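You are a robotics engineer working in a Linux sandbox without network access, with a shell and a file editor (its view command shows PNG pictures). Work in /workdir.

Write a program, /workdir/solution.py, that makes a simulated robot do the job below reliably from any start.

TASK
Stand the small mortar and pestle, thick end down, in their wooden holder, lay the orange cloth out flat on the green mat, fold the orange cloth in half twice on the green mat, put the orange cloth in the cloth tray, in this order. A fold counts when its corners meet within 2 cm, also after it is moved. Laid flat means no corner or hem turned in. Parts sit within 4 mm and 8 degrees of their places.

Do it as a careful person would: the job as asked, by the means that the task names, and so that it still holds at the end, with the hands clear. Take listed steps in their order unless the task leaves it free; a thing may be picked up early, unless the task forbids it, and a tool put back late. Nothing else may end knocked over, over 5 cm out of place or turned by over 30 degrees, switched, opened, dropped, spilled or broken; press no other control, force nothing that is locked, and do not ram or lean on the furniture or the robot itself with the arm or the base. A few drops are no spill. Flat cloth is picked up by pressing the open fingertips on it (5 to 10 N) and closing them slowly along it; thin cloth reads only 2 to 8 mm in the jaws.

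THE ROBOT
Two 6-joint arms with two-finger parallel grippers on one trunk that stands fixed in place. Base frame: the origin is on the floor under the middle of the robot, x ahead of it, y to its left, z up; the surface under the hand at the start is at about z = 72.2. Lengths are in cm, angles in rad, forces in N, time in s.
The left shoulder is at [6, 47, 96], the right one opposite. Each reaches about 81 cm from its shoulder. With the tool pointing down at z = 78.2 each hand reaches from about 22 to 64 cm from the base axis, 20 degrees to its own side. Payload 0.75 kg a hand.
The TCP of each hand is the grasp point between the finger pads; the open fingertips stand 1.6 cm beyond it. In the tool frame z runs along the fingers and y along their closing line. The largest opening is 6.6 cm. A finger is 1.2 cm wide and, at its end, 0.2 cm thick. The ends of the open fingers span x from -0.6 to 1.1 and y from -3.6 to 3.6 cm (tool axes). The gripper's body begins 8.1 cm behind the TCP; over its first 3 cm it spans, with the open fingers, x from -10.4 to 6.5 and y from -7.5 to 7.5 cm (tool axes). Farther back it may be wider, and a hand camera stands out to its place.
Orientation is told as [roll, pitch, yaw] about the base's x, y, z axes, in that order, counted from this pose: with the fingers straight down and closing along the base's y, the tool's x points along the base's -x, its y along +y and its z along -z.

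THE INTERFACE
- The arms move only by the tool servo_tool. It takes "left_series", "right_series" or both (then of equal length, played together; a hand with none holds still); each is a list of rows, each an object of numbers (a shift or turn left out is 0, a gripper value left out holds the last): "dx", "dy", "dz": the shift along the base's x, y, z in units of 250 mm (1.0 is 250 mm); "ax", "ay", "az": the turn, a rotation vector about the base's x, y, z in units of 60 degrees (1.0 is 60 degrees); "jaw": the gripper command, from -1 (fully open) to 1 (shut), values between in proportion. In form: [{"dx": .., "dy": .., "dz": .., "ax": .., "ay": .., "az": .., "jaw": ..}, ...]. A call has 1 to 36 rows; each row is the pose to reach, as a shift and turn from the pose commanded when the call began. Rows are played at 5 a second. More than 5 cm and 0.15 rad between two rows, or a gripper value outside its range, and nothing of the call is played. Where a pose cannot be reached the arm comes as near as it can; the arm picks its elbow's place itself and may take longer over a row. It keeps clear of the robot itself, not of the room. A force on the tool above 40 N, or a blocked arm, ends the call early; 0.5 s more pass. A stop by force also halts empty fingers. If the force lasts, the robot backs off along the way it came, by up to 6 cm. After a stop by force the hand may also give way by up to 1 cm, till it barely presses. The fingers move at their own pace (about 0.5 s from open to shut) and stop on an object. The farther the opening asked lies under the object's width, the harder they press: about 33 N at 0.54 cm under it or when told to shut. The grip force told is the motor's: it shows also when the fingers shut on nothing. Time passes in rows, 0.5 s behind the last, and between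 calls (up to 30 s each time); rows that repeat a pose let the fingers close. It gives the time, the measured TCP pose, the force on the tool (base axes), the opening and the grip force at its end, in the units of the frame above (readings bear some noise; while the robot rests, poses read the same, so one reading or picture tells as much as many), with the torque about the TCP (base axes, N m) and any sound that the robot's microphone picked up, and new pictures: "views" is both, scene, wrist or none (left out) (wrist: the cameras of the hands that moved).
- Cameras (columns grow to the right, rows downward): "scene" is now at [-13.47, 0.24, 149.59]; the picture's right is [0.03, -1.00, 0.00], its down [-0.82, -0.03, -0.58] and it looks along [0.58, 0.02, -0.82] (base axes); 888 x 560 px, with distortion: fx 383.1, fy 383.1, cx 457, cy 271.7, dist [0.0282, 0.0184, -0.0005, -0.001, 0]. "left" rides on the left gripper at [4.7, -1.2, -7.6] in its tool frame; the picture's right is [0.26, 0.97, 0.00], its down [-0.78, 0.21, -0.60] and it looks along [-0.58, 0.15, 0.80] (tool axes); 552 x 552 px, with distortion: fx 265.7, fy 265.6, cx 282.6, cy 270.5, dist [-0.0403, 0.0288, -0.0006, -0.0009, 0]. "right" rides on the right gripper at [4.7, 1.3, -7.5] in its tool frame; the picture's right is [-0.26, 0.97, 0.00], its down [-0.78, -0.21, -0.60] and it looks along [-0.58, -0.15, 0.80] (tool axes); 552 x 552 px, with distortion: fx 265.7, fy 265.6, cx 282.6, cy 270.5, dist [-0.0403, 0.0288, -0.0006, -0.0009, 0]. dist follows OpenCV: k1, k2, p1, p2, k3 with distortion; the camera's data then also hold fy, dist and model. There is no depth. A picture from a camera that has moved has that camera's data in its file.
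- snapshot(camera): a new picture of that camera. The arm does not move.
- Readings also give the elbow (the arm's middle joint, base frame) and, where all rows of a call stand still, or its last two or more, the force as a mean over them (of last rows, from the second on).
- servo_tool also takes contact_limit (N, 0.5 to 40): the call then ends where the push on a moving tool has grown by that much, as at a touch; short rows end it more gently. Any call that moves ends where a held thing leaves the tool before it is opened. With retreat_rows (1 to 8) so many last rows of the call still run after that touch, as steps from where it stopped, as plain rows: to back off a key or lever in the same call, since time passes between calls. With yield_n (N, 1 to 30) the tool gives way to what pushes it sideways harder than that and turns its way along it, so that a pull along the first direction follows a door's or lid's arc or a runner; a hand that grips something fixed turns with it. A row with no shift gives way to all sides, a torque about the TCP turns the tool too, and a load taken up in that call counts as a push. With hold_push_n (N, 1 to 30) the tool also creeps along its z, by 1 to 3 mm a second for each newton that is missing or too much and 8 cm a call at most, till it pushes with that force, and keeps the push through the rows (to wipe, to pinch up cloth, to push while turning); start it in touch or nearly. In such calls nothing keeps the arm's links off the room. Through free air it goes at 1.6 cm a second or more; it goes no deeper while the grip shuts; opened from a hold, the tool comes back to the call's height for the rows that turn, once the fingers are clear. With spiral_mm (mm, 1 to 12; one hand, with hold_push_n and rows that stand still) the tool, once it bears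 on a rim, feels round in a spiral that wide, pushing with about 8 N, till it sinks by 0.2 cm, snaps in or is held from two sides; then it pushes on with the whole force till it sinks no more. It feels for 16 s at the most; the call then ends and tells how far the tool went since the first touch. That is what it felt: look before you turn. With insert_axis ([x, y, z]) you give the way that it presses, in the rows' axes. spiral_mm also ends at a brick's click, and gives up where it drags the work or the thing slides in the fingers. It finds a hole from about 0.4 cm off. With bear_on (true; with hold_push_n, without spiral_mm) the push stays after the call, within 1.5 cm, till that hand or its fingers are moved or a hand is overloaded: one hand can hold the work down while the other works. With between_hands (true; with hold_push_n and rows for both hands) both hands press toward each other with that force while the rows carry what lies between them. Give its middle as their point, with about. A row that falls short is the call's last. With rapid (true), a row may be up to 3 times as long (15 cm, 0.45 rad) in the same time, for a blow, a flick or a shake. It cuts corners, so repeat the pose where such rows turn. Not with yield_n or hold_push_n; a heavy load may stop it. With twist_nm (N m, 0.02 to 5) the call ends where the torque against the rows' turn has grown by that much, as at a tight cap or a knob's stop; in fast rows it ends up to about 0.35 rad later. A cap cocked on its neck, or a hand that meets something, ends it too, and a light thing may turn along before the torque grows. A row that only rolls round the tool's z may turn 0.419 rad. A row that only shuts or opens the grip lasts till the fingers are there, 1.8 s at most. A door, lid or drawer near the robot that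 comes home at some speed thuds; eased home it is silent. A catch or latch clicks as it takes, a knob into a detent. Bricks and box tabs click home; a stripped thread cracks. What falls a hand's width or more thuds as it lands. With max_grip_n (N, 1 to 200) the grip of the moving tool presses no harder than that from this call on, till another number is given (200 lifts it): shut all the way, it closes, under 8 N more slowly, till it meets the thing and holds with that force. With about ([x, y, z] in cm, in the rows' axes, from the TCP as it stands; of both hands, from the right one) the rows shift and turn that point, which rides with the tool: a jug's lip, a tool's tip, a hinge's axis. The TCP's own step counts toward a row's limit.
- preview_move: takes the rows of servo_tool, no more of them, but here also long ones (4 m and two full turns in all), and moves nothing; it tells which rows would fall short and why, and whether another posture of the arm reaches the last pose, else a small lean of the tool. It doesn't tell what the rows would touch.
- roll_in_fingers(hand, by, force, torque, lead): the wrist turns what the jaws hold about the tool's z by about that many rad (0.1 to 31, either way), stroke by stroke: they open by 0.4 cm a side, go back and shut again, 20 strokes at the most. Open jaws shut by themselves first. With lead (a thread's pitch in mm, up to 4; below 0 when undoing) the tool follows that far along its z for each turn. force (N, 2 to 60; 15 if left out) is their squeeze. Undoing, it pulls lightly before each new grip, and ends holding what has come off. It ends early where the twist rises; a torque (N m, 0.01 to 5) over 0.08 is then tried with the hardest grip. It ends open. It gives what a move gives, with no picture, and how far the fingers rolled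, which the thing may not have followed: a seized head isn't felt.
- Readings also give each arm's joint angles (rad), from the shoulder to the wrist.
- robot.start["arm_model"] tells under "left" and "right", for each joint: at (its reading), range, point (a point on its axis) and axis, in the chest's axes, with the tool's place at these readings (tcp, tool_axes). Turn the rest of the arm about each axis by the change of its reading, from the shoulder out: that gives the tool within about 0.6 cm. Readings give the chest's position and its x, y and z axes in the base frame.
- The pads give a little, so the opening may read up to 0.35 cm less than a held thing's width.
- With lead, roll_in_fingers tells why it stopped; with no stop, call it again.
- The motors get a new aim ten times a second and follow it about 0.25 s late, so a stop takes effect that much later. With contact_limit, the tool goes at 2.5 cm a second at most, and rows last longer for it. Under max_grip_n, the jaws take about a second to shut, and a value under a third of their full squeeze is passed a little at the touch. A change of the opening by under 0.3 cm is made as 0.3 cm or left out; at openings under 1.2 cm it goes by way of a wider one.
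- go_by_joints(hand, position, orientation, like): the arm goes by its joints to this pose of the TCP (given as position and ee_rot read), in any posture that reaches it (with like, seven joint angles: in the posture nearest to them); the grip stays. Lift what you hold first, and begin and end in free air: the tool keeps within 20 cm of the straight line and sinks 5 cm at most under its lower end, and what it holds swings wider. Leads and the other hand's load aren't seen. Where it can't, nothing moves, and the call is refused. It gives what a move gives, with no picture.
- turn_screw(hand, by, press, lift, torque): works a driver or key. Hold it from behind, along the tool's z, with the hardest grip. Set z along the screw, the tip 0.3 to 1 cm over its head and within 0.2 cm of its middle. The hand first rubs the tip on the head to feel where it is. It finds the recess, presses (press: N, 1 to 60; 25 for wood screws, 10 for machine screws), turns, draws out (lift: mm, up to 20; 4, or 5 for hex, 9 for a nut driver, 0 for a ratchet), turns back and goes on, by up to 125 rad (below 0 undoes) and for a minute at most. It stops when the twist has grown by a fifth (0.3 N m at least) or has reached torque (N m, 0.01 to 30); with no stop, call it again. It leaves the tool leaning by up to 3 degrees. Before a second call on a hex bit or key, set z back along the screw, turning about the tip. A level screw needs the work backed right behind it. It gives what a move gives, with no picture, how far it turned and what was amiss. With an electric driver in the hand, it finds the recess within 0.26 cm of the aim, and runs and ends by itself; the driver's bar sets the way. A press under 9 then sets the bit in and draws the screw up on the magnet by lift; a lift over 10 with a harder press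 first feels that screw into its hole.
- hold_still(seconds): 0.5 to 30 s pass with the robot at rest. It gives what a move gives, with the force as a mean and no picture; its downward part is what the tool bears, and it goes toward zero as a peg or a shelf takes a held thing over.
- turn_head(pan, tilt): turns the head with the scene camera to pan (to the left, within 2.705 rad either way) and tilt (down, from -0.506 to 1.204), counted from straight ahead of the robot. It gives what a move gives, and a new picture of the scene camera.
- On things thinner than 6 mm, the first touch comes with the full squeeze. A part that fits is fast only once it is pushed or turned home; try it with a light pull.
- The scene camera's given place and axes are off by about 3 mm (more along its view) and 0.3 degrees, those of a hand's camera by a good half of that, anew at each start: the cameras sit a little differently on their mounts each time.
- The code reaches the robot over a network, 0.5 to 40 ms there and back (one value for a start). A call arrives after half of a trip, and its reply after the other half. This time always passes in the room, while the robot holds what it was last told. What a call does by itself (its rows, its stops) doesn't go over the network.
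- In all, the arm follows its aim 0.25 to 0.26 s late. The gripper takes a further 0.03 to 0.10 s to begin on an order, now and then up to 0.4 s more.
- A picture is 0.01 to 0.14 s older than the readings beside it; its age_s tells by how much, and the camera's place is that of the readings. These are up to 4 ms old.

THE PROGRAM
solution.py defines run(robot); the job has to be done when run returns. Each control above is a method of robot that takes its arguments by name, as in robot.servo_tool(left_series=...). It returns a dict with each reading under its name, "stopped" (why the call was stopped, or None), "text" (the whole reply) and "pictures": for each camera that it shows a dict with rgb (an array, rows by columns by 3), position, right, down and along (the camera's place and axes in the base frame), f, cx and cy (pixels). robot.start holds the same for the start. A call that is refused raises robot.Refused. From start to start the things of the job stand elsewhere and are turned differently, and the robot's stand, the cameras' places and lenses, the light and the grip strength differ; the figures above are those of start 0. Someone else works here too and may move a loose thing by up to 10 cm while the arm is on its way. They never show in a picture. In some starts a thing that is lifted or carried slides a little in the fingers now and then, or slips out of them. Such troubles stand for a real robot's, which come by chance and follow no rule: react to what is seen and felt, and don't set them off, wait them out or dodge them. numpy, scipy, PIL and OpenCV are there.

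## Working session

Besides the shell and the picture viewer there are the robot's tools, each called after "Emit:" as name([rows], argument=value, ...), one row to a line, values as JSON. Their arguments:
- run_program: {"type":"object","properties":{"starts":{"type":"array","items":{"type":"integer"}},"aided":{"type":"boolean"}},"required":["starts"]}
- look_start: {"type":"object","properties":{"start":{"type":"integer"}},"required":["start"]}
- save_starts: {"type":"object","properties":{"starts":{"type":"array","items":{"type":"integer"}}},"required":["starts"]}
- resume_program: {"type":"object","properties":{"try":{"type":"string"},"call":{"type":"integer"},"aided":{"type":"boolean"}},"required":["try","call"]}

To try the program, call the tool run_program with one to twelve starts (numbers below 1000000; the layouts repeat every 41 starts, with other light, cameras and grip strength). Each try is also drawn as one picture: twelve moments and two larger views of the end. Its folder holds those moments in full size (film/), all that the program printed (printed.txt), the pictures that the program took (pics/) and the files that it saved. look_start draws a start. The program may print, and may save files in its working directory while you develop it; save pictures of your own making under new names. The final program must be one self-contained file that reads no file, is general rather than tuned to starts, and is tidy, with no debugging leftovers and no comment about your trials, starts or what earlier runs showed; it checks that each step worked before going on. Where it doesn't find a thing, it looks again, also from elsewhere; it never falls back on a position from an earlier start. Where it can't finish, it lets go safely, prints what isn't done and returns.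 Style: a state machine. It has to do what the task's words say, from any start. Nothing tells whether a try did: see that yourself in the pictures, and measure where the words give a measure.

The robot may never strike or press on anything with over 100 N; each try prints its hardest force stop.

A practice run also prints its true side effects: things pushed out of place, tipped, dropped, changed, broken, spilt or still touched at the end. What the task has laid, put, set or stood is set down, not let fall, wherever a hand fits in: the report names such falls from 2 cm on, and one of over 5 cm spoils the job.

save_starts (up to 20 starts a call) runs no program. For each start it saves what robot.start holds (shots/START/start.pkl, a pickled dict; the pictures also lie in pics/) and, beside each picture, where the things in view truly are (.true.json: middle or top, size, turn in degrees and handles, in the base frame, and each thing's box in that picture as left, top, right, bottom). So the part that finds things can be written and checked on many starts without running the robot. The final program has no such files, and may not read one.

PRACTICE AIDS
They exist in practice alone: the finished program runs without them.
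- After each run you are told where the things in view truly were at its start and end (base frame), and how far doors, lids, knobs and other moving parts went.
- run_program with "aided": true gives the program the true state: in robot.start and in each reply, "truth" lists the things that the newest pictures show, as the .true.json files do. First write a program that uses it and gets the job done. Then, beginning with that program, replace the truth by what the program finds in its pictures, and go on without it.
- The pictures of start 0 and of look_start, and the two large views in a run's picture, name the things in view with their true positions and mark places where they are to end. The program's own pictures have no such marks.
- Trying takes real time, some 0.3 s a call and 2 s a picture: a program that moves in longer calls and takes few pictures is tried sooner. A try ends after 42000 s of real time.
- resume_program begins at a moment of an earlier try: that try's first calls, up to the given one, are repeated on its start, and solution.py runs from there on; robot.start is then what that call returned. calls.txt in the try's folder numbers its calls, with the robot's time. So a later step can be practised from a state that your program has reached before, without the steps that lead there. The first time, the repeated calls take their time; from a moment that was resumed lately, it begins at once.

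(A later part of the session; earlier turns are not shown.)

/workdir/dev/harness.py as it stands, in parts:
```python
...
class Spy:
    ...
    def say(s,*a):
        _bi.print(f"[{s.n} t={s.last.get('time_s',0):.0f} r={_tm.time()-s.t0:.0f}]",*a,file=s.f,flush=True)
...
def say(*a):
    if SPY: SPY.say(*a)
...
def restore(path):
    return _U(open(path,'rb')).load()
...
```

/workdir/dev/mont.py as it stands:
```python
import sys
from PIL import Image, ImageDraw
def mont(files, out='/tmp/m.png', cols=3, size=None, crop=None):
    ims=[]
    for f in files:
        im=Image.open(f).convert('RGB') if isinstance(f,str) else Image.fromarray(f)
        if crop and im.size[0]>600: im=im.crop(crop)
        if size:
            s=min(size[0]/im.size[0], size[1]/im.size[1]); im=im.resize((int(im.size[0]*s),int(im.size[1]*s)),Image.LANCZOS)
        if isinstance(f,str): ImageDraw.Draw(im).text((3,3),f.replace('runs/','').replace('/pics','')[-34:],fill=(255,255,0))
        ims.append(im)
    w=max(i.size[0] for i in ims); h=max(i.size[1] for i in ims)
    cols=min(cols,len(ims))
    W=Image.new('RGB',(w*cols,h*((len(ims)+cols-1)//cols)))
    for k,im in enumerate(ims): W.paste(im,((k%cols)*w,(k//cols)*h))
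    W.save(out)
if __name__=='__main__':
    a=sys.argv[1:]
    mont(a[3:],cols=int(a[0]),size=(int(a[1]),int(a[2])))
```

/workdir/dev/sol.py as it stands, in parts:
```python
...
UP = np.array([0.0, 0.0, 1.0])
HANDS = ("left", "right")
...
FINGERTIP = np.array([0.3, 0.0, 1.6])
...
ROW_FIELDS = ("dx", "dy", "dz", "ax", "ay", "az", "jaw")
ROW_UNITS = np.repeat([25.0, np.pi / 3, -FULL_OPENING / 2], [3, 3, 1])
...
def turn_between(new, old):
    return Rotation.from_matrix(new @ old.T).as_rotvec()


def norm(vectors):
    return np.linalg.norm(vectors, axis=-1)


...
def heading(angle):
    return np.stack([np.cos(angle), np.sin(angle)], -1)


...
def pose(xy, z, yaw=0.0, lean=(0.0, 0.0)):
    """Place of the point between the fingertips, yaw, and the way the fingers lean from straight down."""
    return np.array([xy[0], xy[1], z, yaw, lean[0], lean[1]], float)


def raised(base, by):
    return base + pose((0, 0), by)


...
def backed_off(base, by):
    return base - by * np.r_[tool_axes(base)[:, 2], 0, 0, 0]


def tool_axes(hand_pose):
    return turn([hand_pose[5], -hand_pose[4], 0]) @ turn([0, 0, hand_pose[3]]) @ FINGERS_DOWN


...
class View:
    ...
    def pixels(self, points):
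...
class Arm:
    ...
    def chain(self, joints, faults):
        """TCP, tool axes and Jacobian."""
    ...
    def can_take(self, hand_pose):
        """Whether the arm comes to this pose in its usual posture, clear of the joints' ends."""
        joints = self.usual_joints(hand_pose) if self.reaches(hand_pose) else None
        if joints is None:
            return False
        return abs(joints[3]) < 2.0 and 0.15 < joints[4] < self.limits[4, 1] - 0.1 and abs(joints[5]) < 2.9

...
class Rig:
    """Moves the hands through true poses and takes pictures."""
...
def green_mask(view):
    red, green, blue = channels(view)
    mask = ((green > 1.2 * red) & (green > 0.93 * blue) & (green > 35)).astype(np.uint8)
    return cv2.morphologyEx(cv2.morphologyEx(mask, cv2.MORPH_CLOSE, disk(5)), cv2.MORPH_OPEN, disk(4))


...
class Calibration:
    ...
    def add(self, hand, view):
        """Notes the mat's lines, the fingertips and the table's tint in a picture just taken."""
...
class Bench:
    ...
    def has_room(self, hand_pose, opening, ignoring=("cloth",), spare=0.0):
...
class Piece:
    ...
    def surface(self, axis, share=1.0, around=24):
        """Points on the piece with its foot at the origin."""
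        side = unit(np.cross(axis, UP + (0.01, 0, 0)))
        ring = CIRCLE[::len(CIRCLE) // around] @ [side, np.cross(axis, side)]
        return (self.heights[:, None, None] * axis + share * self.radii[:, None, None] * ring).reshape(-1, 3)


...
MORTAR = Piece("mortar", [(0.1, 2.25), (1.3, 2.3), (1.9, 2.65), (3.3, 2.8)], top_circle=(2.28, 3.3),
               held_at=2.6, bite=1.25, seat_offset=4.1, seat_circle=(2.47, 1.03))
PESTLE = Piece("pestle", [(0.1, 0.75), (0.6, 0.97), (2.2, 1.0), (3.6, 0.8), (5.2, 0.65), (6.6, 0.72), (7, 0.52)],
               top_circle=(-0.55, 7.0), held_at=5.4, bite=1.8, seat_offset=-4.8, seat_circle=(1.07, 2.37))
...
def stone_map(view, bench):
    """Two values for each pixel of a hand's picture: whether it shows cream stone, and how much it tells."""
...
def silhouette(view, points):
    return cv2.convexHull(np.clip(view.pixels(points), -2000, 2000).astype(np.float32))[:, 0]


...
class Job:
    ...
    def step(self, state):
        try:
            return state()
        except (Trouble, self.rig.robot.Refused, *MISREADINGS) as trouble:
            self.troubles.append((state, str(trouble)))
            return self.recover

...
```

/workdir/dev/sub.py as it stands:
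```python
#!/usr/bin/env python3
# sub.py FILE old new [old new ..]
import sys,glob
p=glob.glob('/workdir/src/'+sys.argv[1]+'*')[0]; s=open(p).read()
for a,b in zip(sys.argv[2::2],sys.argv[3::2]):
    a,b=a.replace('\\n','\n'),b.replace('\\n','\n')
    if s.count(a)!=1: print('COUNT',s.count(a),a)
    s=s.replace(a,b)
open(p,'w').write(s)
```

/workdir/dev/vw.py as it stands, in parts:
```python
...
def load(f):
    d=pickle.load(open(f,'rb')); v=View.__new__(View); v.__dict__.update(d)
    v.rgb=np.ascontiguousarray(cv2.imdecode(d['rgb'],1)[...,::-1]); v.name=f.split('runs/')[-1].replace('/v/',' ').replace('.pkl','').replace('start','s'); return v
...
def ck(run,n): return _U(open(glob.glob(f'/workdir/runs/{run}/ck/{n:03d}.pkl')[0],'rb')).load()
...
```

View /tmp/m.png

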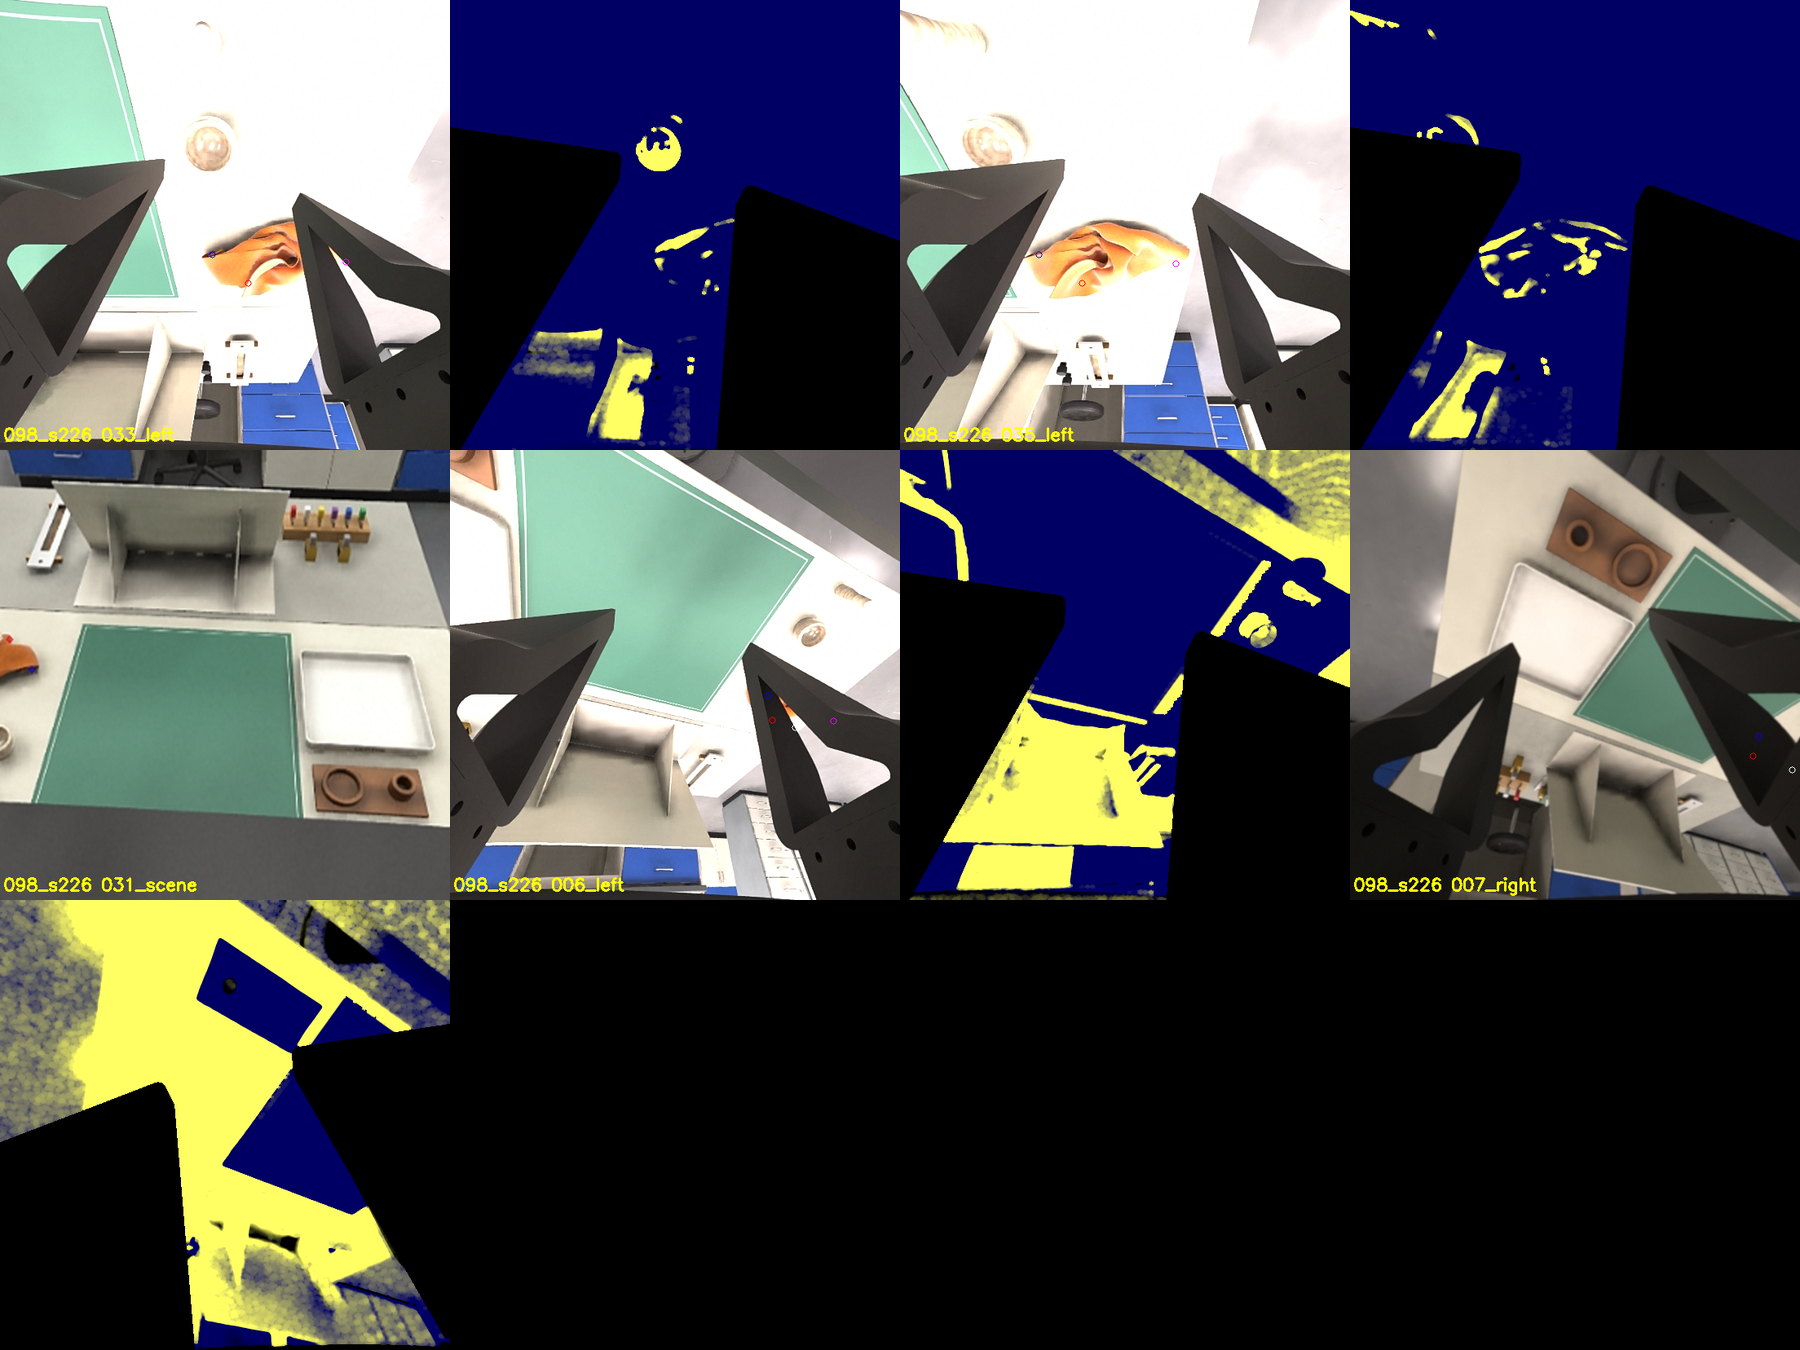

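```bash
cd /workdir/dev && cat > p12.py <<'E'
from vw import *
from PIL import Image
R=[];seen=set()
for d in sorted(glob.glob('/workdir/runs/0[5-9]*'))[::-1]:
    s=int(d.split('start')[-1].split('_')[0])
    if s in seen or not os.path.exists(d+'/v/006_left.pkl'): continue
    seen.add(s); row=[s,int(d.split('/')[-1][:3])]
    for cam in HANDS+('scene',):
        g=[]
        for f in sorted(glob.glob(f'{d}/v/0[012]?_{cam}.pkl'))[:6]:
            v=load(f); m=green_mask(v)>0; g.append(np.median(v.rgb[...,1][m]))
        row.append(np.median(g))
    R.append(row)
R=np.array(R).astype(int); print(len(R))
for k in (2,3,4): print(np.sort(R[:,k]))
print(R[np.argsort(-R[:,2])[:12]].tolist()); print(R[np.argsort(-R[:,3])[:6]].tolist())
for L in sorted(set(R[:,0]%41)): print(L,R[R[:,0]%41==L][:,2].tolist(),R[R[:,0]%41==L][:,3].tolist(),end='; ')
E
python3 p12.py; ls /workdir/runs/098_start226/pics | head -5; python3 -c "
from vw import *
from PIL import Image
mont([np.array(Image.open(f'/workdir/runs/098_start{s}/pics/000_{c}.png').convert('RGB')) for s in (226,227,223) for c in ('left','right')],cols=6,size=(280,280))"
```

```text
115
[105 106 108 109 109 109 110 110 110 111 111 111 112 112 112 113 114 114 114 115 115 115 116 116 116 116 116 116 118 118 118 119 119 119 119 119 119 119 119 120 120 120 120 120 120 121 121 122 122
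 122 122 122 122 123 123 123 123 124 124 124 125 126 126 127 127 129 129 129 130 131 131 131 131 132 132 132 132 133 133 133 133 133 134 134 135 135 135 135 136 137 137 139 139 139 140 142 142 142
 143 143 144 145 145 147 147 148 149 149 150 152 152 154 155 163 217]
[ 96  97  99 101 102 102 103 103 104 104 106 106 107 107 107 108 108 108 108 108 108 109 109 109 110 110 110 111 111 111 112 112 112 113 113 113 114 114 114 114 114 114 114 115 115 115 115 115 115
 115 115 116 116 116 117 117 118 118 118 119 119 119 119 119 119 120 120 120 120 121 121 121 121 122 123 125 125 125 125 126 126 127 127 127 129 129 129 129 130 130 131 131 131 131 132 133 133 134
 136 136 136 136 136 136 137 137 138 139 142 143 143 145 146 149 156]
[102 115 117 117 117 117 117 118 119 119 121 121 122 124 124 124 124 124 124 124 126 126 126 126 127 127 128 128 128 128 128 128 129 130 130 130 131 131 131 132 132 132 132 132 132 133 133 133 134
 134 134 134 135 135 135 135 136 136 136 137 137 137 137 137 138 138 139 140 140 140 140 140 141 141 141 142 142 142 143 143 143 143 143 144 146 147 147 148 149 149 149 150 152 152 152 153 153 154
 155 155 155 156 158 158 158 160 161 165 170 170 173 173 175 181 200]
[[226, 98, 217, 106, 137], [23, 86, 163, 137, 161], [178, 96, 155, 136, 158], [219, 98, 154, 136, 170], [49, 64, 152, 136, 200], [87, 83, 152, 136, 173], [86, 85, 150, 130, 181], [83, 83, 149, 143, 155], [2, 54, 149, 136, 175], [187, 96, 148, 134, 152], [60, 64, 147, 131, 152], [46, 64, 147, 125, 140]]
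[[16, 55, 136, 156, 152], [25, 86, 137, 149, 173], [175, 94, 132, 146, 154], [170, 94, 143, 145, 160], [83, 83, 149, 143, 155], [26, 86, 137, 143, 149]]
0 [130, 139, 112, 123, 112] [115, 121, 110, 126, 121]; 1 [116, 129, 149, 121] [111, 115, 143, 123]; 2 [115, 109, 122, 132, 149] [111, 106, 96, 102, 136]; 3 [133, 122, 120, 127, 122] [114, 115, 117, 103, 107]; 4 [119, 122, 150, 116, 106] [131, 108, 130, 119, 107]; 5 [133, 131, 152, 147, 127] [121, 109, 136, 125, 117]; 6 [143, 114, 124, 124] [145, 115, 119, 116]; 7 [110, 112, 121, 119] [114, 110, 118, 108]; 8 [131, 115, 118, 152, 123] [112, 116, 137, 136, 131]; 9 [131, 109, 120, 119, 115] [142, 101, 127, 119, 129]; 10 [119, 114, 129, 118, 110] [107, 103, 108, 104, 119]; 11 [132, 123, 126, 132] [146, 120, 119, 114]; 12 [129, 133, 111, 122, 134] [119, 115, 139, 114, 118]; 13 [111, 145, 135, 134, 113, 139] [111, 129, 125, 120, 113, 121]; 14 [154, 155, 119, 118, 126] [136, 136, 97, 110, 113]; 15 [142, 140, 144, 110, 122, 116] [129, 133, 125, 115, 118, 104]; 16 [119, 125, 145, 108, 136] [116, 109, 127, 108, 156]; 17 [119, 109, 120, 135, 133] [120, 108, 114, 130, 109]; 18 [105, 123, 120, 142] [102, 122, 129, 132]; 19 [114, 124, 133, 147, 120] [136, 131, 133, 131, 120]; 20 [139, 119, 116] [108, 114, 99]; 21 [217, 111, 120] [106, 115, 112]; 22 [131, 116, 132] [126, 114, 112]; 23 [135, 148, 163] [138, 134, 137]; 24 [142] [115]; 25 [137] [149]; 26 [137] [143]; 27 [143] [127]; 28 [116] [113]; 29 [135] [125]; 000_left.json
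000_left.png
000_right.json
000_right.png
000_scene.json
```

View /tmp/m.png

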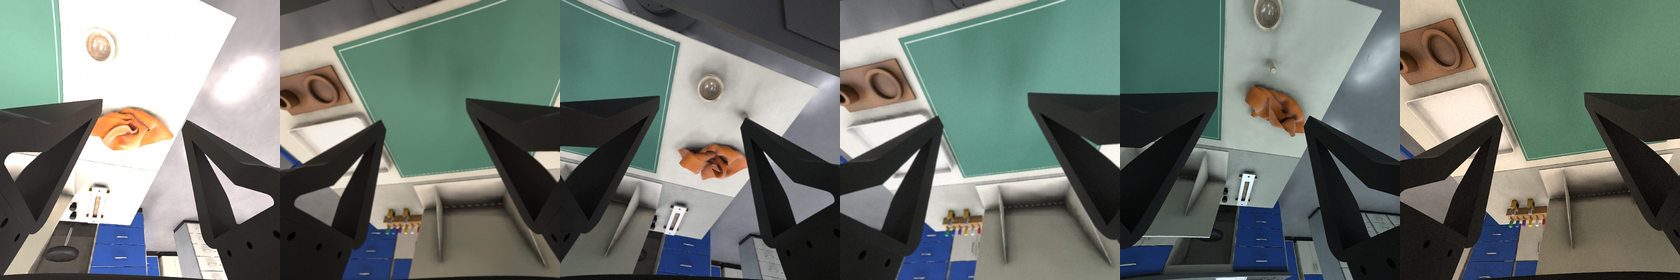

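```bash
cd /workdir/dev && cat > p13.py <<'E'
from vw import *
run='098_start226'; job,_=ck(run,31); print(job.bench.mat); ims=[]
fs=sorted(glob.glob(f'/workdir/runs/{run}/v/???_left.pkl'))[6:70]; k=0
for f in fs:
    v=load(f); P=np.array([23.7,37.1,72.0]); M=np.array([32.0,36.7,72.0])
    if norm(v.place[:2]-P[:2])>15 or k>=4: continue
    k+=1
    for piece,p in ((PESTLE,P),(MORTAR,M)):
        m=v.pixels(p+UP*piece.height/2); h=70;S=200;z=S/2/h
        cut=lambda a:cv2.resize(cv2.getRectSubPix(a,(2*h,2*h),tuple(map(float,m))),(S,S))
        im=np.clip((cut(v.rgb).astype(int)-175)*3.2,0,255).astype(np.uint8)
        s=stone_map(v,job.bench); sm=cut(np.dstack([s[...,0]*255,s[...,0]*255,s[...,1]*100]).astype(np.uint8))
        for a in(im,sm): cv2.polylines(a,[((silhouette(v,p+piece.surface(UP))-m)*z+S/2).astype(np.int32)],True,(0,200,255),1)
        cv2.putText(sm,v.name[-8:],(2,14),0,0.5,(255,0,0),1); ims+=[im,sm]
mont(ims,cols=8,size=(200,200))
E
python3 p13.py
```

```text
[40.77  8.17  0.  ]
```

View /tmp/m.png

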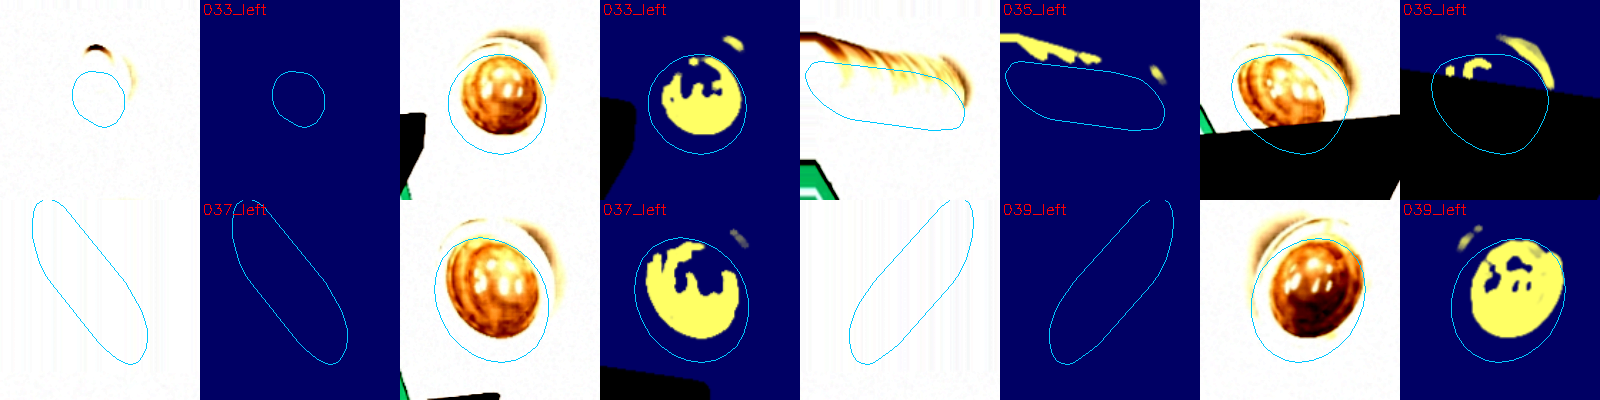

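```bash
cd /workdir/dev; cat > z5.py <<'E'
from vw import *
job,_=ck('098_start217',514); rig,b=job.rig,job.bench
print(rig.arms['left'].limits.T)
for xy in ((18.44,31.44),(20,31.4),(18.5,42),(18.5,20),(19,0)):
  print(xy)
  arm=rig.arms['left']
  for cant in (0,-0.15,-0.3,-0.45,-0.6,-0.75,-0.9):
    row=''
    for yaw in np.linspace(-2.0,1.6,19):
        m=np.r_[xy,72+2.6]
        h=backed_off(pose(m,m[2],yaw,cant*heading(yaw)),-np.interp(abs(cant),(0,0.7),(1.25,0.5)))
        row+=' '+('r' if b.has_room(h,6.6,('cloth','mortar','pestle')) else '-')+('c' if arm.can_take(h) else '-')+('u' if arm.can_take(raised(h,6)) else '-')
    print('%5.2f'%cant,row)
E
python3 z5.py; grep -h "would fall short" ../runs/09[468]*/log.txt | sed 's/.*TEXT//' | cut -c1-110 | sed 's/by [0-9.]* cm//' | sort | uniq -c | sort -rn | head -5
```

```text
[[-3.05 -1.82  0.03 -3.05 -1.83 -3.05]
 [ 3.05  1.22  3.11  3.05  2.2   3.05]]
(18.44, 31.44)
 0.00  -cu -cu -cu -cu -cu -cu -cu -cu -cu -cu -cu -cu -cu -cu -cu -cu -cu -cu -cu
-0.15  -cu -cu -cu -cu -cu -cu -cu -cu -cu -cu -cu -cu -cu -cu -cu -cu -cu --u --u
-0.30  -cu -cu -cu -cu -cu -cu -cu -cu -cu -cu -cu -cu -cu -cu -cu -cu -cu --u --u
-0.45  -cu -cu -cu -cu -cu -cu -cu -cu -cu -cu -cu -cu -cu -cu -cu -cu -cu --u --u
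-0.60  -cu -cu -cu -cu -cu -cu -cu -cu -cu -cu -cu -cu -cu -cu -cu -cu -cu -cu --u
-0.75  -cu -cu -cu -cu -cu -cu -cu -cu -cu -cu -cu -cu -cu -cu -cu -cu -cu -cu --u
-0.90  -cu -cu -cu -cu -cu -cu -cu -cu -cu -cu -cu -cu -cu -cu -cu -cu -cu -cu -cu
(20, 31.4)
 0.00  -cu -cu -cu -cu -cu -cu -cu -cu -cu -cu -cu -cu -cu -cu -cu -cu -cu -cu -cu
-0.15  -cu -cu -cu -cu -cu -cu -cu -cu -cu -cu -cu -cu -cu -cu -cu -cu -cu -cu --u
-0.30  -cu -cu -cu -cu -cu -cu -cu -cu -cu -cu -cu -cu -cu -cu -cu -cu -cu -cu --u
-0.45  -cu -cu -cu -cu -cu -cu -cu -cu -cu rcu rcu rcu -cu -cu -cu -cu -cu -cu --u
-0.60  -cu -cu -cu -cu -cu -cu -cu -cu -cu rcu rcu rcu -cu -cu -cu -cu -cu -cu --u
-0.75  -cu -cu -cu -cu -cu -cu -cu -cu -cu rcu rcu rcu -cu -cu -cu -cu -cu -cu --u
-0.90  -cu -cu -cu -cu -cu -cu -cu -cu -cu -cu -cu -cu -cu -cu -cu -cu -cu -cu -cu
(18.5, 42)
 0.00  --u --u --u --u --u --u --u --u --u --u --u --u --u --u --u --u --u --u --u
-0.15  -cu -cu -cu -cu -cu -cu -cu -cu -cu -cu -cu -cu -cu -cu -cu -cu -cu --u --u
-0.30  -cu -cu -cu -cu -cu -cu -cu -cu -cu -cu -cu -cu -cu -cu -cu -cu -cu -cu -cu
-0.45  -cu -cu -cu -cu -cu -cu -cu -cu -cu -cu -cu -cu -cu -cu -cu -cu -cu -cu -cu
-0.60  -cu -cu -cu -cu -cu -cu -cu -cu -cu -cu -cu -cu -cu -cu -cu -cu -cu -cu -cu
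-0.75  -cu -cu -cu -cu -cu -cu -cu -cu -cu -cu -cu -cu -cu -cu -cu -cu -cu -cu -cu
-0.90  -cu -cu -cu -cu -cu -cu -cu -cu -cu -cu -cu -cu -cu -cu -cu -cu -cu -cu -cu
(18.5, 20)
 0.00  -cu -cu -cu -cu -cu -cu -cu -cu -cu -cu -cu -cu -cu -cu -cu -cu -cu -cu -cu
-0.15  -cu -cu -cu -cu -cu -cu -cu -cu -cu -cu -cu -cu -cu -cu -cu -cu -cu -cu -cu
-0.30  -cu -cu -cu -cu -cu -cu -cu -cu -cu -cu -cu -cu -cu -cu -cu -cu -cu -cu --u
-0.45  -cu -cu -cu -cu -cu -cu -cu -cu -cu -cu -cu -cu -cu -cu -cu -cu -cu --u --u
-0.60  -cu -cu -cu -cu -cu -cu -cu -cu -cu -cu -cu -cu -cu -cu -cu -cu -cu --u ---
-0.75  -cu -cu -cu -cu -cu -cu -cu -cu -cu -cu -cu -cu -cu -cu -cu -cu -cu --u ---
-0.90  -cu -cu -cu -cu -cu -cu -cu -cu -cu -cu -cu -cu -cu -cu -cu -cu -cu --- ---
(19, 0)
 0.00  -cu -cu -cu -cu -cu -cu -cu -cu -cu -cu -cu -cu -cu -cu -cu -cu -cu -cu ---
-0.15  -cu -cu -cu -cu -cu -cu -cu -cu -cu -cu -cu -cu -cu -cu -cu -cu -cu -cu -cu
-0.30  -cu -cu -cu -cu -cu -cu -cu -cu -cu -cu -cu -cu -cu -cu -cu -cu -cu -cu -cu
-0.45  -cu -cu -cu -cu -cu -cu -cu -cu -cu -cu -cu -cu -cu -cu -cu -cu -cu -cu -cu
-0.60  --u --- --- --- --- --- --- --u -cu -cu -cu -cu -cu -cu -cu -cu -cu -cu --u
-0.75  --- --- --- --- --- --- --- --- --- -cu rcu -cu -cu -cu -cu -cu -cu --u ---
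-0.90  --- --- --- --- --- --- --- --- --- --u -cu -cu -cu -cu -cu -cu -cu --- ---
      6  right hand would fall short: row 5 (row 5: the arm would meet the robot's body; short  and 0.0 rad; 
      2  left hand would fall short: row 2 (row 2: the arm would meet the robot's body; short  and 0.0 rad; a
      1  right hand would fall short: row 5 (row 5: the arm would meet the robot's body; short  and 0.017 rad
      1  left hand would fall short: row 2, 3 (row 2: the arm would meet the robot's body; short  and 0.0 rad
      1  left hand would fall short: row 1, 2, 3 (row 1: the arm would meet the robot's body; short  and 0.01
```

```bash
cd /workdir && cat > dev/e43.py <<'E'
import re as _re
def main(robot):
    rig=Rig(robot); arm=rig.arms['left']
    for y,z,jaw in ((31,74,-1),(31,74,1),(31,76.5,-1),(15,74,-1),(44,74,-1)):
      say('MAP',y,z,jaw)
      for lean in (0,0.3,0.45,0.6,0.75,0.9,1.05):
        row=[]
        for yaw in (-2.2,-1.57,-1.0,-0.5,-0.25,0,0.3,0.7,1.57):
            rows=[]
            for p in (pose((30,y),85,yaw,(-lean,0)),pose((28,y),z,yaw,(-lean,0)),pose((14,y),z,yaw,(-lean,0))):
                ax=tool_axes(p); r=np.r_[p[:3]-ax@FINGERTIP-np.array(robot.start['left_position']),turn_between(ax,arm.chain(arm.joints,arm.NO_FAULTS)[1])]/ROW_UNITS[:6]
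                rows.append(dict(zip(ROW_FIELDS,r.tolist()+[jaw])))
            t=robot._r.preview_move(left_series=rows)['text']; m=_re.search(r'\(row (\d): (.*?); short by ([\d.]+)',t)
            row.append(' <14 ' if not m else '%4.1f%s'%(14+float(m[3]),' ' if 'body' in m[2] else '*') if m[1]=='3' else ' r%s%s '%(m[1],'b' if 'body' in m[2] else '*'))
        say('MAP %.2f'%lean,*row)
E
dev/b dev/e43.py
```

```text
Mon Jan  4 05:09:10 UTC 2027
```

Emit:
run_program(starts=[217], aided=true)

```text
start 217: the program ran to its end; ended at 9 s after 315 calls; force stops 0; side effects: none; picture: runs/099_start217/film.png
truly, at the start (base frame, cm): small cream mortar middle [22.4, 29.6, 73.7], turned -96.0 degrees; small cream pestle middle [24.2, 36.1, 75.5], turned -118.0 degrees; orange cloth middle [38.6, 37.3, 73.8], its own corners [[44.8, 34.3, 72.4], [36.8, 30.4, 72.1], [47.1, 38.0, 73.1], [42.5, 49.9, 72.2]], 25% lying open; green mat top [36.5, 3.0, 72.2], turned -90.0 degrees; cloth tray top [40.0, -29.5, 72.4], turned -90.0 degrees; cloth tray middle [40.0, -29.5, 73.2], turned -90.0 degrees; wooden mortar holder middle [23.0, -28.5, 73.7], turned -90.0 degrees; leaflet middle [71.1, 6.0, 85.3], turned 90.0 degrees
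truly, at the end (base frame, cm): small cream mortar middle [22.4, 29.6, 73.7], turned -96.0 degrees; small cream pestle middle [24.2, 36.1, 75.5], turned -118.0 degrees; orange cloth middle [38.6, 37.3, 73.8], its own corners [[44.8, 34.3, 72.4], [36.8, 30.4, 72.1], [47.1, 38.0, 73.1], [42.5, 49.9, 72.2]], 25% lying open; green mat top [36.5, 3.0, 72.2], turned -90.0 degrees; cloth tray top [40.0, -29.5, 72.4], turned -90.0 degrees; cloth tray middle [40.0, -29.5, 73.2], turned -90.0 degrees; wooden mortar holder middle [23.0, -28.5, 73.7], turned -90.0 degrees; leaflet middle [71.1, 6.0, 85.3], turned 90.0 degrees
```

```bash
cd /workdir && cut -d']' -f2- runs/099*/log.txt | cut -c1-150
```

```text
 MAP 31 74 -1
 MAP 0.00 25.0  24.9  24.8  23.3  23.6  23.6  23.0  23.6  25.0 
 MAP 0.30 22.0  21.6  22.0  20.8  19.7  18.5  19.9  21.5  21.6 
 MAP 0.45 21.0  20.7  20.9  19.6  18.8  17.7  19.0  20.3  20.7 
 MAP 0.60 20.2  20.4  20.3  19.3  18.5  17.3  18.6  19.8  20.4 
 MAP 0.75 20.0  20.1  19.9  18.9  18.0  16.8  18.2  19.4  20.1 
 MAP 0.90 19.8  19.8  19.8  18.6  17.7  16.3  17.8  19.1  19.8 
 MAP 1.05 19.4  19.6  19.2  18.2  17.1  15.8  17.4  18.8  19.6 
 MAP 31 74 1
 MAP 0.00 25.0  24.9  24.8  23.3  23.6  23.6  23.0  23.6  25.0 
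 MAP 0.30 22.0  21.6  22.0  20.8  19.7  18.5  19.9  21.5  21.6 
 MAP 0.45 21.0  20.7  20.9  19.6  18.8  17.7  19.0  20.3  20.7 
 MAP 0.60 20.2  20.4  20.3  19.3  18.5  17.3  18.6  19.8  20.4 
 MAP 0.75 20.0  20.1  19.9  18.9  18.0  16.8  18.2  19.4  20.1 
 MAP 0.90 19.8  19.8  19.8  18.6  17.7  16.3  17.8  19.1  19.8 
 MAP 1.05 19.4  19.6  19.2  18.2  17.1  15.8  17.4  18.8  19.6 
 MAP 31 76.5 -1
 MAP 0.00 24.1  23.5  24.1  22.7  21.5  20.3  21.8  23.4  23.5 
 MAP 0.30 22.0  21.5  21.8  20.2  19.4  18.3  19.5  21.1  21.5 
 MAP 0.45 20.9  20.8  20.8  19.7  19.1  18.3  19.2  20.3  20.8 
 MAP 0.60 20.6  20.6  20.5  19.7  19.1  18.3  19.1  20.2  20.6 
 MAP 0.75 20.1  20.3  20.3  19.4  19.0  18.3  19.0  19.9  20.3 
 MAP 0.90 19.8  20.0  20.0  19.3  18.7  18.3  18.9  19.5  20.0 
 MAP 1.05 19.4  19.4  19.4  19.0  18.6  18.2  18.7  19.3  19.4 
 MAP 15 74 -1
 MAP 0.00 25.0  24.9  24.8  23.4  23.7  23.5  22.9  23.7  25.0 
 MAP 0.30 22.0  21.6  22.1  20.7  19.7  18.2  19.9  21.5  21.6 
 MAP 0.45 21.0  20.7  20.9  19.7  18.7  17.5  18.8  20.3  20.7 
 MAP 0.60 20.2  20.4  20.3  19.3  18.2  17.2  18.5  19.9  20.4 
 MAP 0.75 20.0  20.1  19.9  18.8  18.0  16.8  18.1  19.4  20.1 
 MAP 0.90 19.8  19.8  19.8  18.5  17.5  16.3  17.7  19.1  19.8 
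 MAP 1.05 19.4  19.6  19.2  18.2  17.1  15.7  17.4  18.8  19.6 
 MAP 44 74 -1
 MAP 0.00 25.0  24.9  24.8  23.1  23.4  23.4  22.8  23.6  25.0 
 MAP 0.30 22.0  21.6  22.0  20.7  20.1  19.8  19.7  21.5  21.6 
 MAP 0.45 20.9  20.7  20.9  19.6  18.6  18.2  18.9  20.3  20.7 
 MAP 0.60 20.2  20.4  20.4  19.3  18.5  17.3  18.6  19.7  20.4 
 MAP 0.75 20.0  20.1  19.9  18.9  18.0  16.8  18.2  19.4  20.1 
 MAP 0.90 19.8  19.8  19.8  18.6  17.7  16.3  17.8  19.1  19.8 
 MAP 1.05 19.4  19.6  19.2  18.2  17.1  15.8  17.4  19.1  19.6 
 end
```

```bash
cd /workdir; grep -h "TROUBLE" runs/0[5-9]*/log.txt | grep -o "the [a-z]* is not where it was" | sort | uniq -c
python3 dev/sub.py 40 '    rows, columns = np.mgrid[2:len(red):4, 2:red.shape[1]:4]
    on_mat = bench.covers("mat", view.on_plane(np.stack([columns, rows], -1), MAT_Z), -1.2).reshape(rows.shape)
    on_mat = cv2.resize(on_mat.astype(np.uint8), red.shape[::-1]) > 0
' '    on_mat = bench.covers("mat", plan_of(view, MAT_Z), -1.2)
    past_deck = np.minimum(*(plan_of(view, z)[..., 0] for z in (DECK_UNDERSIDE, DECK_Z))) > DECK_X - 0.3
' '(40, 60), (0, 1)) * clear_of_fingers(view)' '(40, 60), (0, 1)) * clear_of_fingers(view) * past_deck' 'def stone_map(' 'def plan_of(view, z):
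    """Where each pixel'"'"'s ray comes to a height."""
    height, width = view.rgb.shape[:2]
    pixels = np.stack(np.mgrid[1.5:height:4, 1.5:width:4][::-1], -1)
    return cv2.resize(view.on_plane(pixels, z).reshape(pixels.shape), (width, height))


def stone_map(' '(grid[..., 0] > DECK_X)' '(grid[..., 0] > DECK_X - 2)' 'if min(scores) < 0.8 or' 'if min(scores) < 0.6 or' && python3 dev/sub.py 10 'DECK_Z = 84.3\n' 'DECK_Z = 84.3\nDECK_UNDERSIDE = 77.0\n' && python3 dev/sub.py 45 '    return pose(place[:2] + (1.5, aside), LOOKOUT_Z, -0.26 * SIDE[hand])' '    return pose((max(place[0] + 1.5, DECK_X + 6.5), place[1] + aside), LOOKOUT_Z, -0.26 * SIDE[hand])' 'def unload(' 'def drag_mortar(rig, bench, hand, foot):
    """Takes the mortar by its wall and drags it ahead, out of a place where the hand has no room to lift it."""
    opening = 2.4
    for angle, side, swerve in product((1.45, 1.3, 1.1), (1, -1), (0.0, 0.5, -0.5, 1.0, -1.0)):
        hold = pose(foot[:2] + (MORTAR.radius - 0.3) * heading(side * angle), foot[2] + MORTAR.height - 0.8, 0.0, (-0.45, 0))
        shifts = np.outer((0, 2, 4, 6), heading(swerve))
        if (bench.gap("pestle", foot[:2] + shifts[1:]).min() > MORTAR.radius + 0.5
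                and all(bench.has_room(shifted(hold, shift), opening, ("cloth", "mortar")) for shift in shifts)
                and rig.allows(hand, [shifted(backed_off(hold, by), -0.2 * AHEAD) for by in (10, 0)])):
            break
    else:
        raise Trouble("no hand can take the mortar where it is")
    travel(rig, {hand: [backed_off(hold, 10), backed_off(hold, 3)]}, openings={hand: opening})
    rig.settle([hand])
    travel(rig, {hand: hold}, speed=4)
    rig.grip({hand: 0.0}, steps=6)
    rig.move({hand: hold + pose(shifts[-1], 0.2)}, speed=4, touching=True)
    let_go(rig, hand, opening)


def unload(' && python3 dev/sub.py 80 '        raise Trouble(f"no hand can take the {piece.name} where it is")' '        if piece is PESTLE:
            raise Trouble("no hand can take the pestle where it is")
        drag_mortar(self.rig, self.bench, hands[0], self.places[piece][0])
        return self.find_piece' && cat > dev/e41.py <<'E'
def main(robot):
    job,name=restore('/workdir/runs/098_start217/ck/054.pkl')
    state=getattr(job,name); n=0
    while state and state.__name__!='judge_cloth' and n<16: state=job.step(state); n+=1
E
dev/b dev/e41.py; ls runs/098_start217/ck | head -8
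```

```text
     23 the cloth is not where it was
      2 the holder is not where it was
     29 the mortar is not where it was
      1 the pestle is not where it was
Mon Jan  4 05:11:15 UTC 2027
000.pkl
027.pkl
031.pkl
043.pkl
048.pkl
051.pkl
054.pkl
1011.pkl
```

Emit:
resume_program(try="098_start217", call=54, aided=true)

```text
start 217: the program ran to its end; ended at 277 s after 177 calls; force stops 0; side effects: none; picture: runs/100_start217/film.png
truly, at the start (base frame, cm): small cream mortar middle [22.4, 29.6, 73.7], turned -96.0 degrees; small cream pestle middle [24.2, 36.1, 75.5], turned -118.0 degrees; orange cloth middle [38.6, 37.3, 73.8], its own corners [[44.8, 34.3, 72.4], [36.8, 30.4, 72.1], [47.1, 38.0, 73.1], [42.5, 49.9, 72.2]], 25% lying open; green mat top [36.5, 3.0, 72.2], turned -90.0 degrees; cloth tray top [40.0, -29.5, 72.4], turned -90.0 degrees; cloth tray middle [40.0, -29.5, 73.2], turned -90.0 degrees; wooden mortar holder middle [23.0, -28.5, 73.7], turned -90.0 degrees; leaflet middle [71.1, 6.0, 85.3], turned 90.0 degrees
truly, at the end (base frame, cm): small cream mortar middle [23.1, -24.3, 74.5], turned -89.0 degrees; small cream pestle middle [32.1, 4.1, 73.5], turned 170.0 degrees; orange cloth middle [33.0, 0.2, 73.3], its own corners [[36.8, 2.4, 72.5], [24.0, 5.2, 72.7], [49.3, 2.1, 73.6], [35.0, 5.3, 72.3]], 24% lying open; green mat top [36.5, 3.0, 72.2], turned -90.0 degrees; cloth tray top [40.0, -29.5, 72.4], turned -90.0 degrees; wooden mortar holder middle [23.2, -28.5, 73.7], turned -91.0 degrees; cloth tray middle [40.0, -29.5, 73.2], turned -90.0 degrees
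```

```bash
cd /workdir && python3 dev/seq.py '100*'; grep -v "find_circle" runs/100*/log.txt | head -16 | cut -c1-200
```

```text
217 r=437: r r s r s pb r !the pestle is not where it was! sv
[0 t=60 r=0] checkpoint find_piece
[4 t=64 r=4]   seek_piece [['', '<552>'], ['', '<552>']]  mortar [22.17, 29.73] [[0.0, 0.0, 1.0]] 2 -> [0.84, [18.42, 31.48, 72.0], [0.0, 0.0, 1.0]] 
[4 t=64 r=4]   seek_piece [['', '<552>'], ['', '<552>']]  pestle [22.17, 29.73] [[0.0, 0.0, 1.0]] 2 -> [0.54, [24.0, 36.16, 72.0], [0.0, 0.0, 1.0]] 
[4 t=64 r=4]   seek_piece [['', '<552>'], ['', '<552>']]  pestle [22.17, 29.73] .. 3 0.0 -> [0.31, [23.8, 35.26, 73.0], [0.29, 0.96, 0.0]] 
[4 t=64 r=5]   seek_piece [['', '<552>'], ['', '<552>']]  pestle [22.17, 29.73] .. 5 1.0 -> [0.3, [21.49, 31.13, 74.38], [0.44, 0.82, 0.37]] 
[4 t=64 r=5]   spot_pieces ['', '']  [22.17, 29.73] 0.42 -> {'mortar': [[18.42, 31.48, 72.0], [0.0, 0.0, 1.0]], 'pestle': [[24.0, 36.16, 72.0], [0.0, 0.0, 1.0]]} [([18.6, 31.4, 73.7], 0), ([24.2, 36.1
[8 t=67 r=9]   seek_piece [['', '<552>'], ['', '<552>']]  mortar [18.42, 31.48] [[0.0, 0.0, 1.0]] 2 -> [0.75, [18.45, 31.46, 72.0], [0.0, 0.0, 1.0]] 
[8 t=67 r=9]   seek_piece [['', '<552>'], ['', '<552>']]  pestle [18.42, 31.48] [[0.0, 0.0, 1.0]] 2 -> [0.57, [24.02, 36.21, 72.0], [0.0, 0.0, 1.0]] 
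[8 t=67 r=9]   seek_piece [['', '<552>'], ['', '<552>']]  pestle [18.42, 31.48] .. 3 0.0 -> [0.27, [26.15, 41.8, 73.0], [-0.34, -0.94, 0.0]] 
[8 t=67 r=10]   seek_piece [['', '<552>'], ['', '<552>']]  pestle [18.42, 31.48] .. 5 1.0 -> [0.29, [21.45, 31.98, 73.24], [0.44, 0.66, 0.61]] 
[8 t=67 r=10]   spot_pieces ['', '']  [18.42, 31.48] 0.42 -> {'mortar': [[18.45, 31.46, 72.0], [0.0, 0.0, 1.0]], 'pestle': [[24.02, 36.21, 72.0], [0.0, 0.0, 1.0]]} [([18.6, 31.4, 73.7], 0), ([24.2, 36
[8 t=67 r=10] checkpoint relay_piece
[8 t=67 r=10]   plan_transfer   left mortar [[18.45, 31.46, 72.0], [0.0, 0.0, 1.0]] [[28.0, 0.0, 72.2], [0.0, 0.0, 1.0]] -> None 
[9 t=70 r=12]   plan_transfer   right mortar [[18.45, 31.46, 72.0], [0.0, 0.0, 1.0]] [[28.0, 0.0, 72.2], [0.0, 0.0, 1.0]] -> None 
[10 t=70 r=12] TEXT every row is in reach
[19 t=90 r=33] checkpoint find_piece
```

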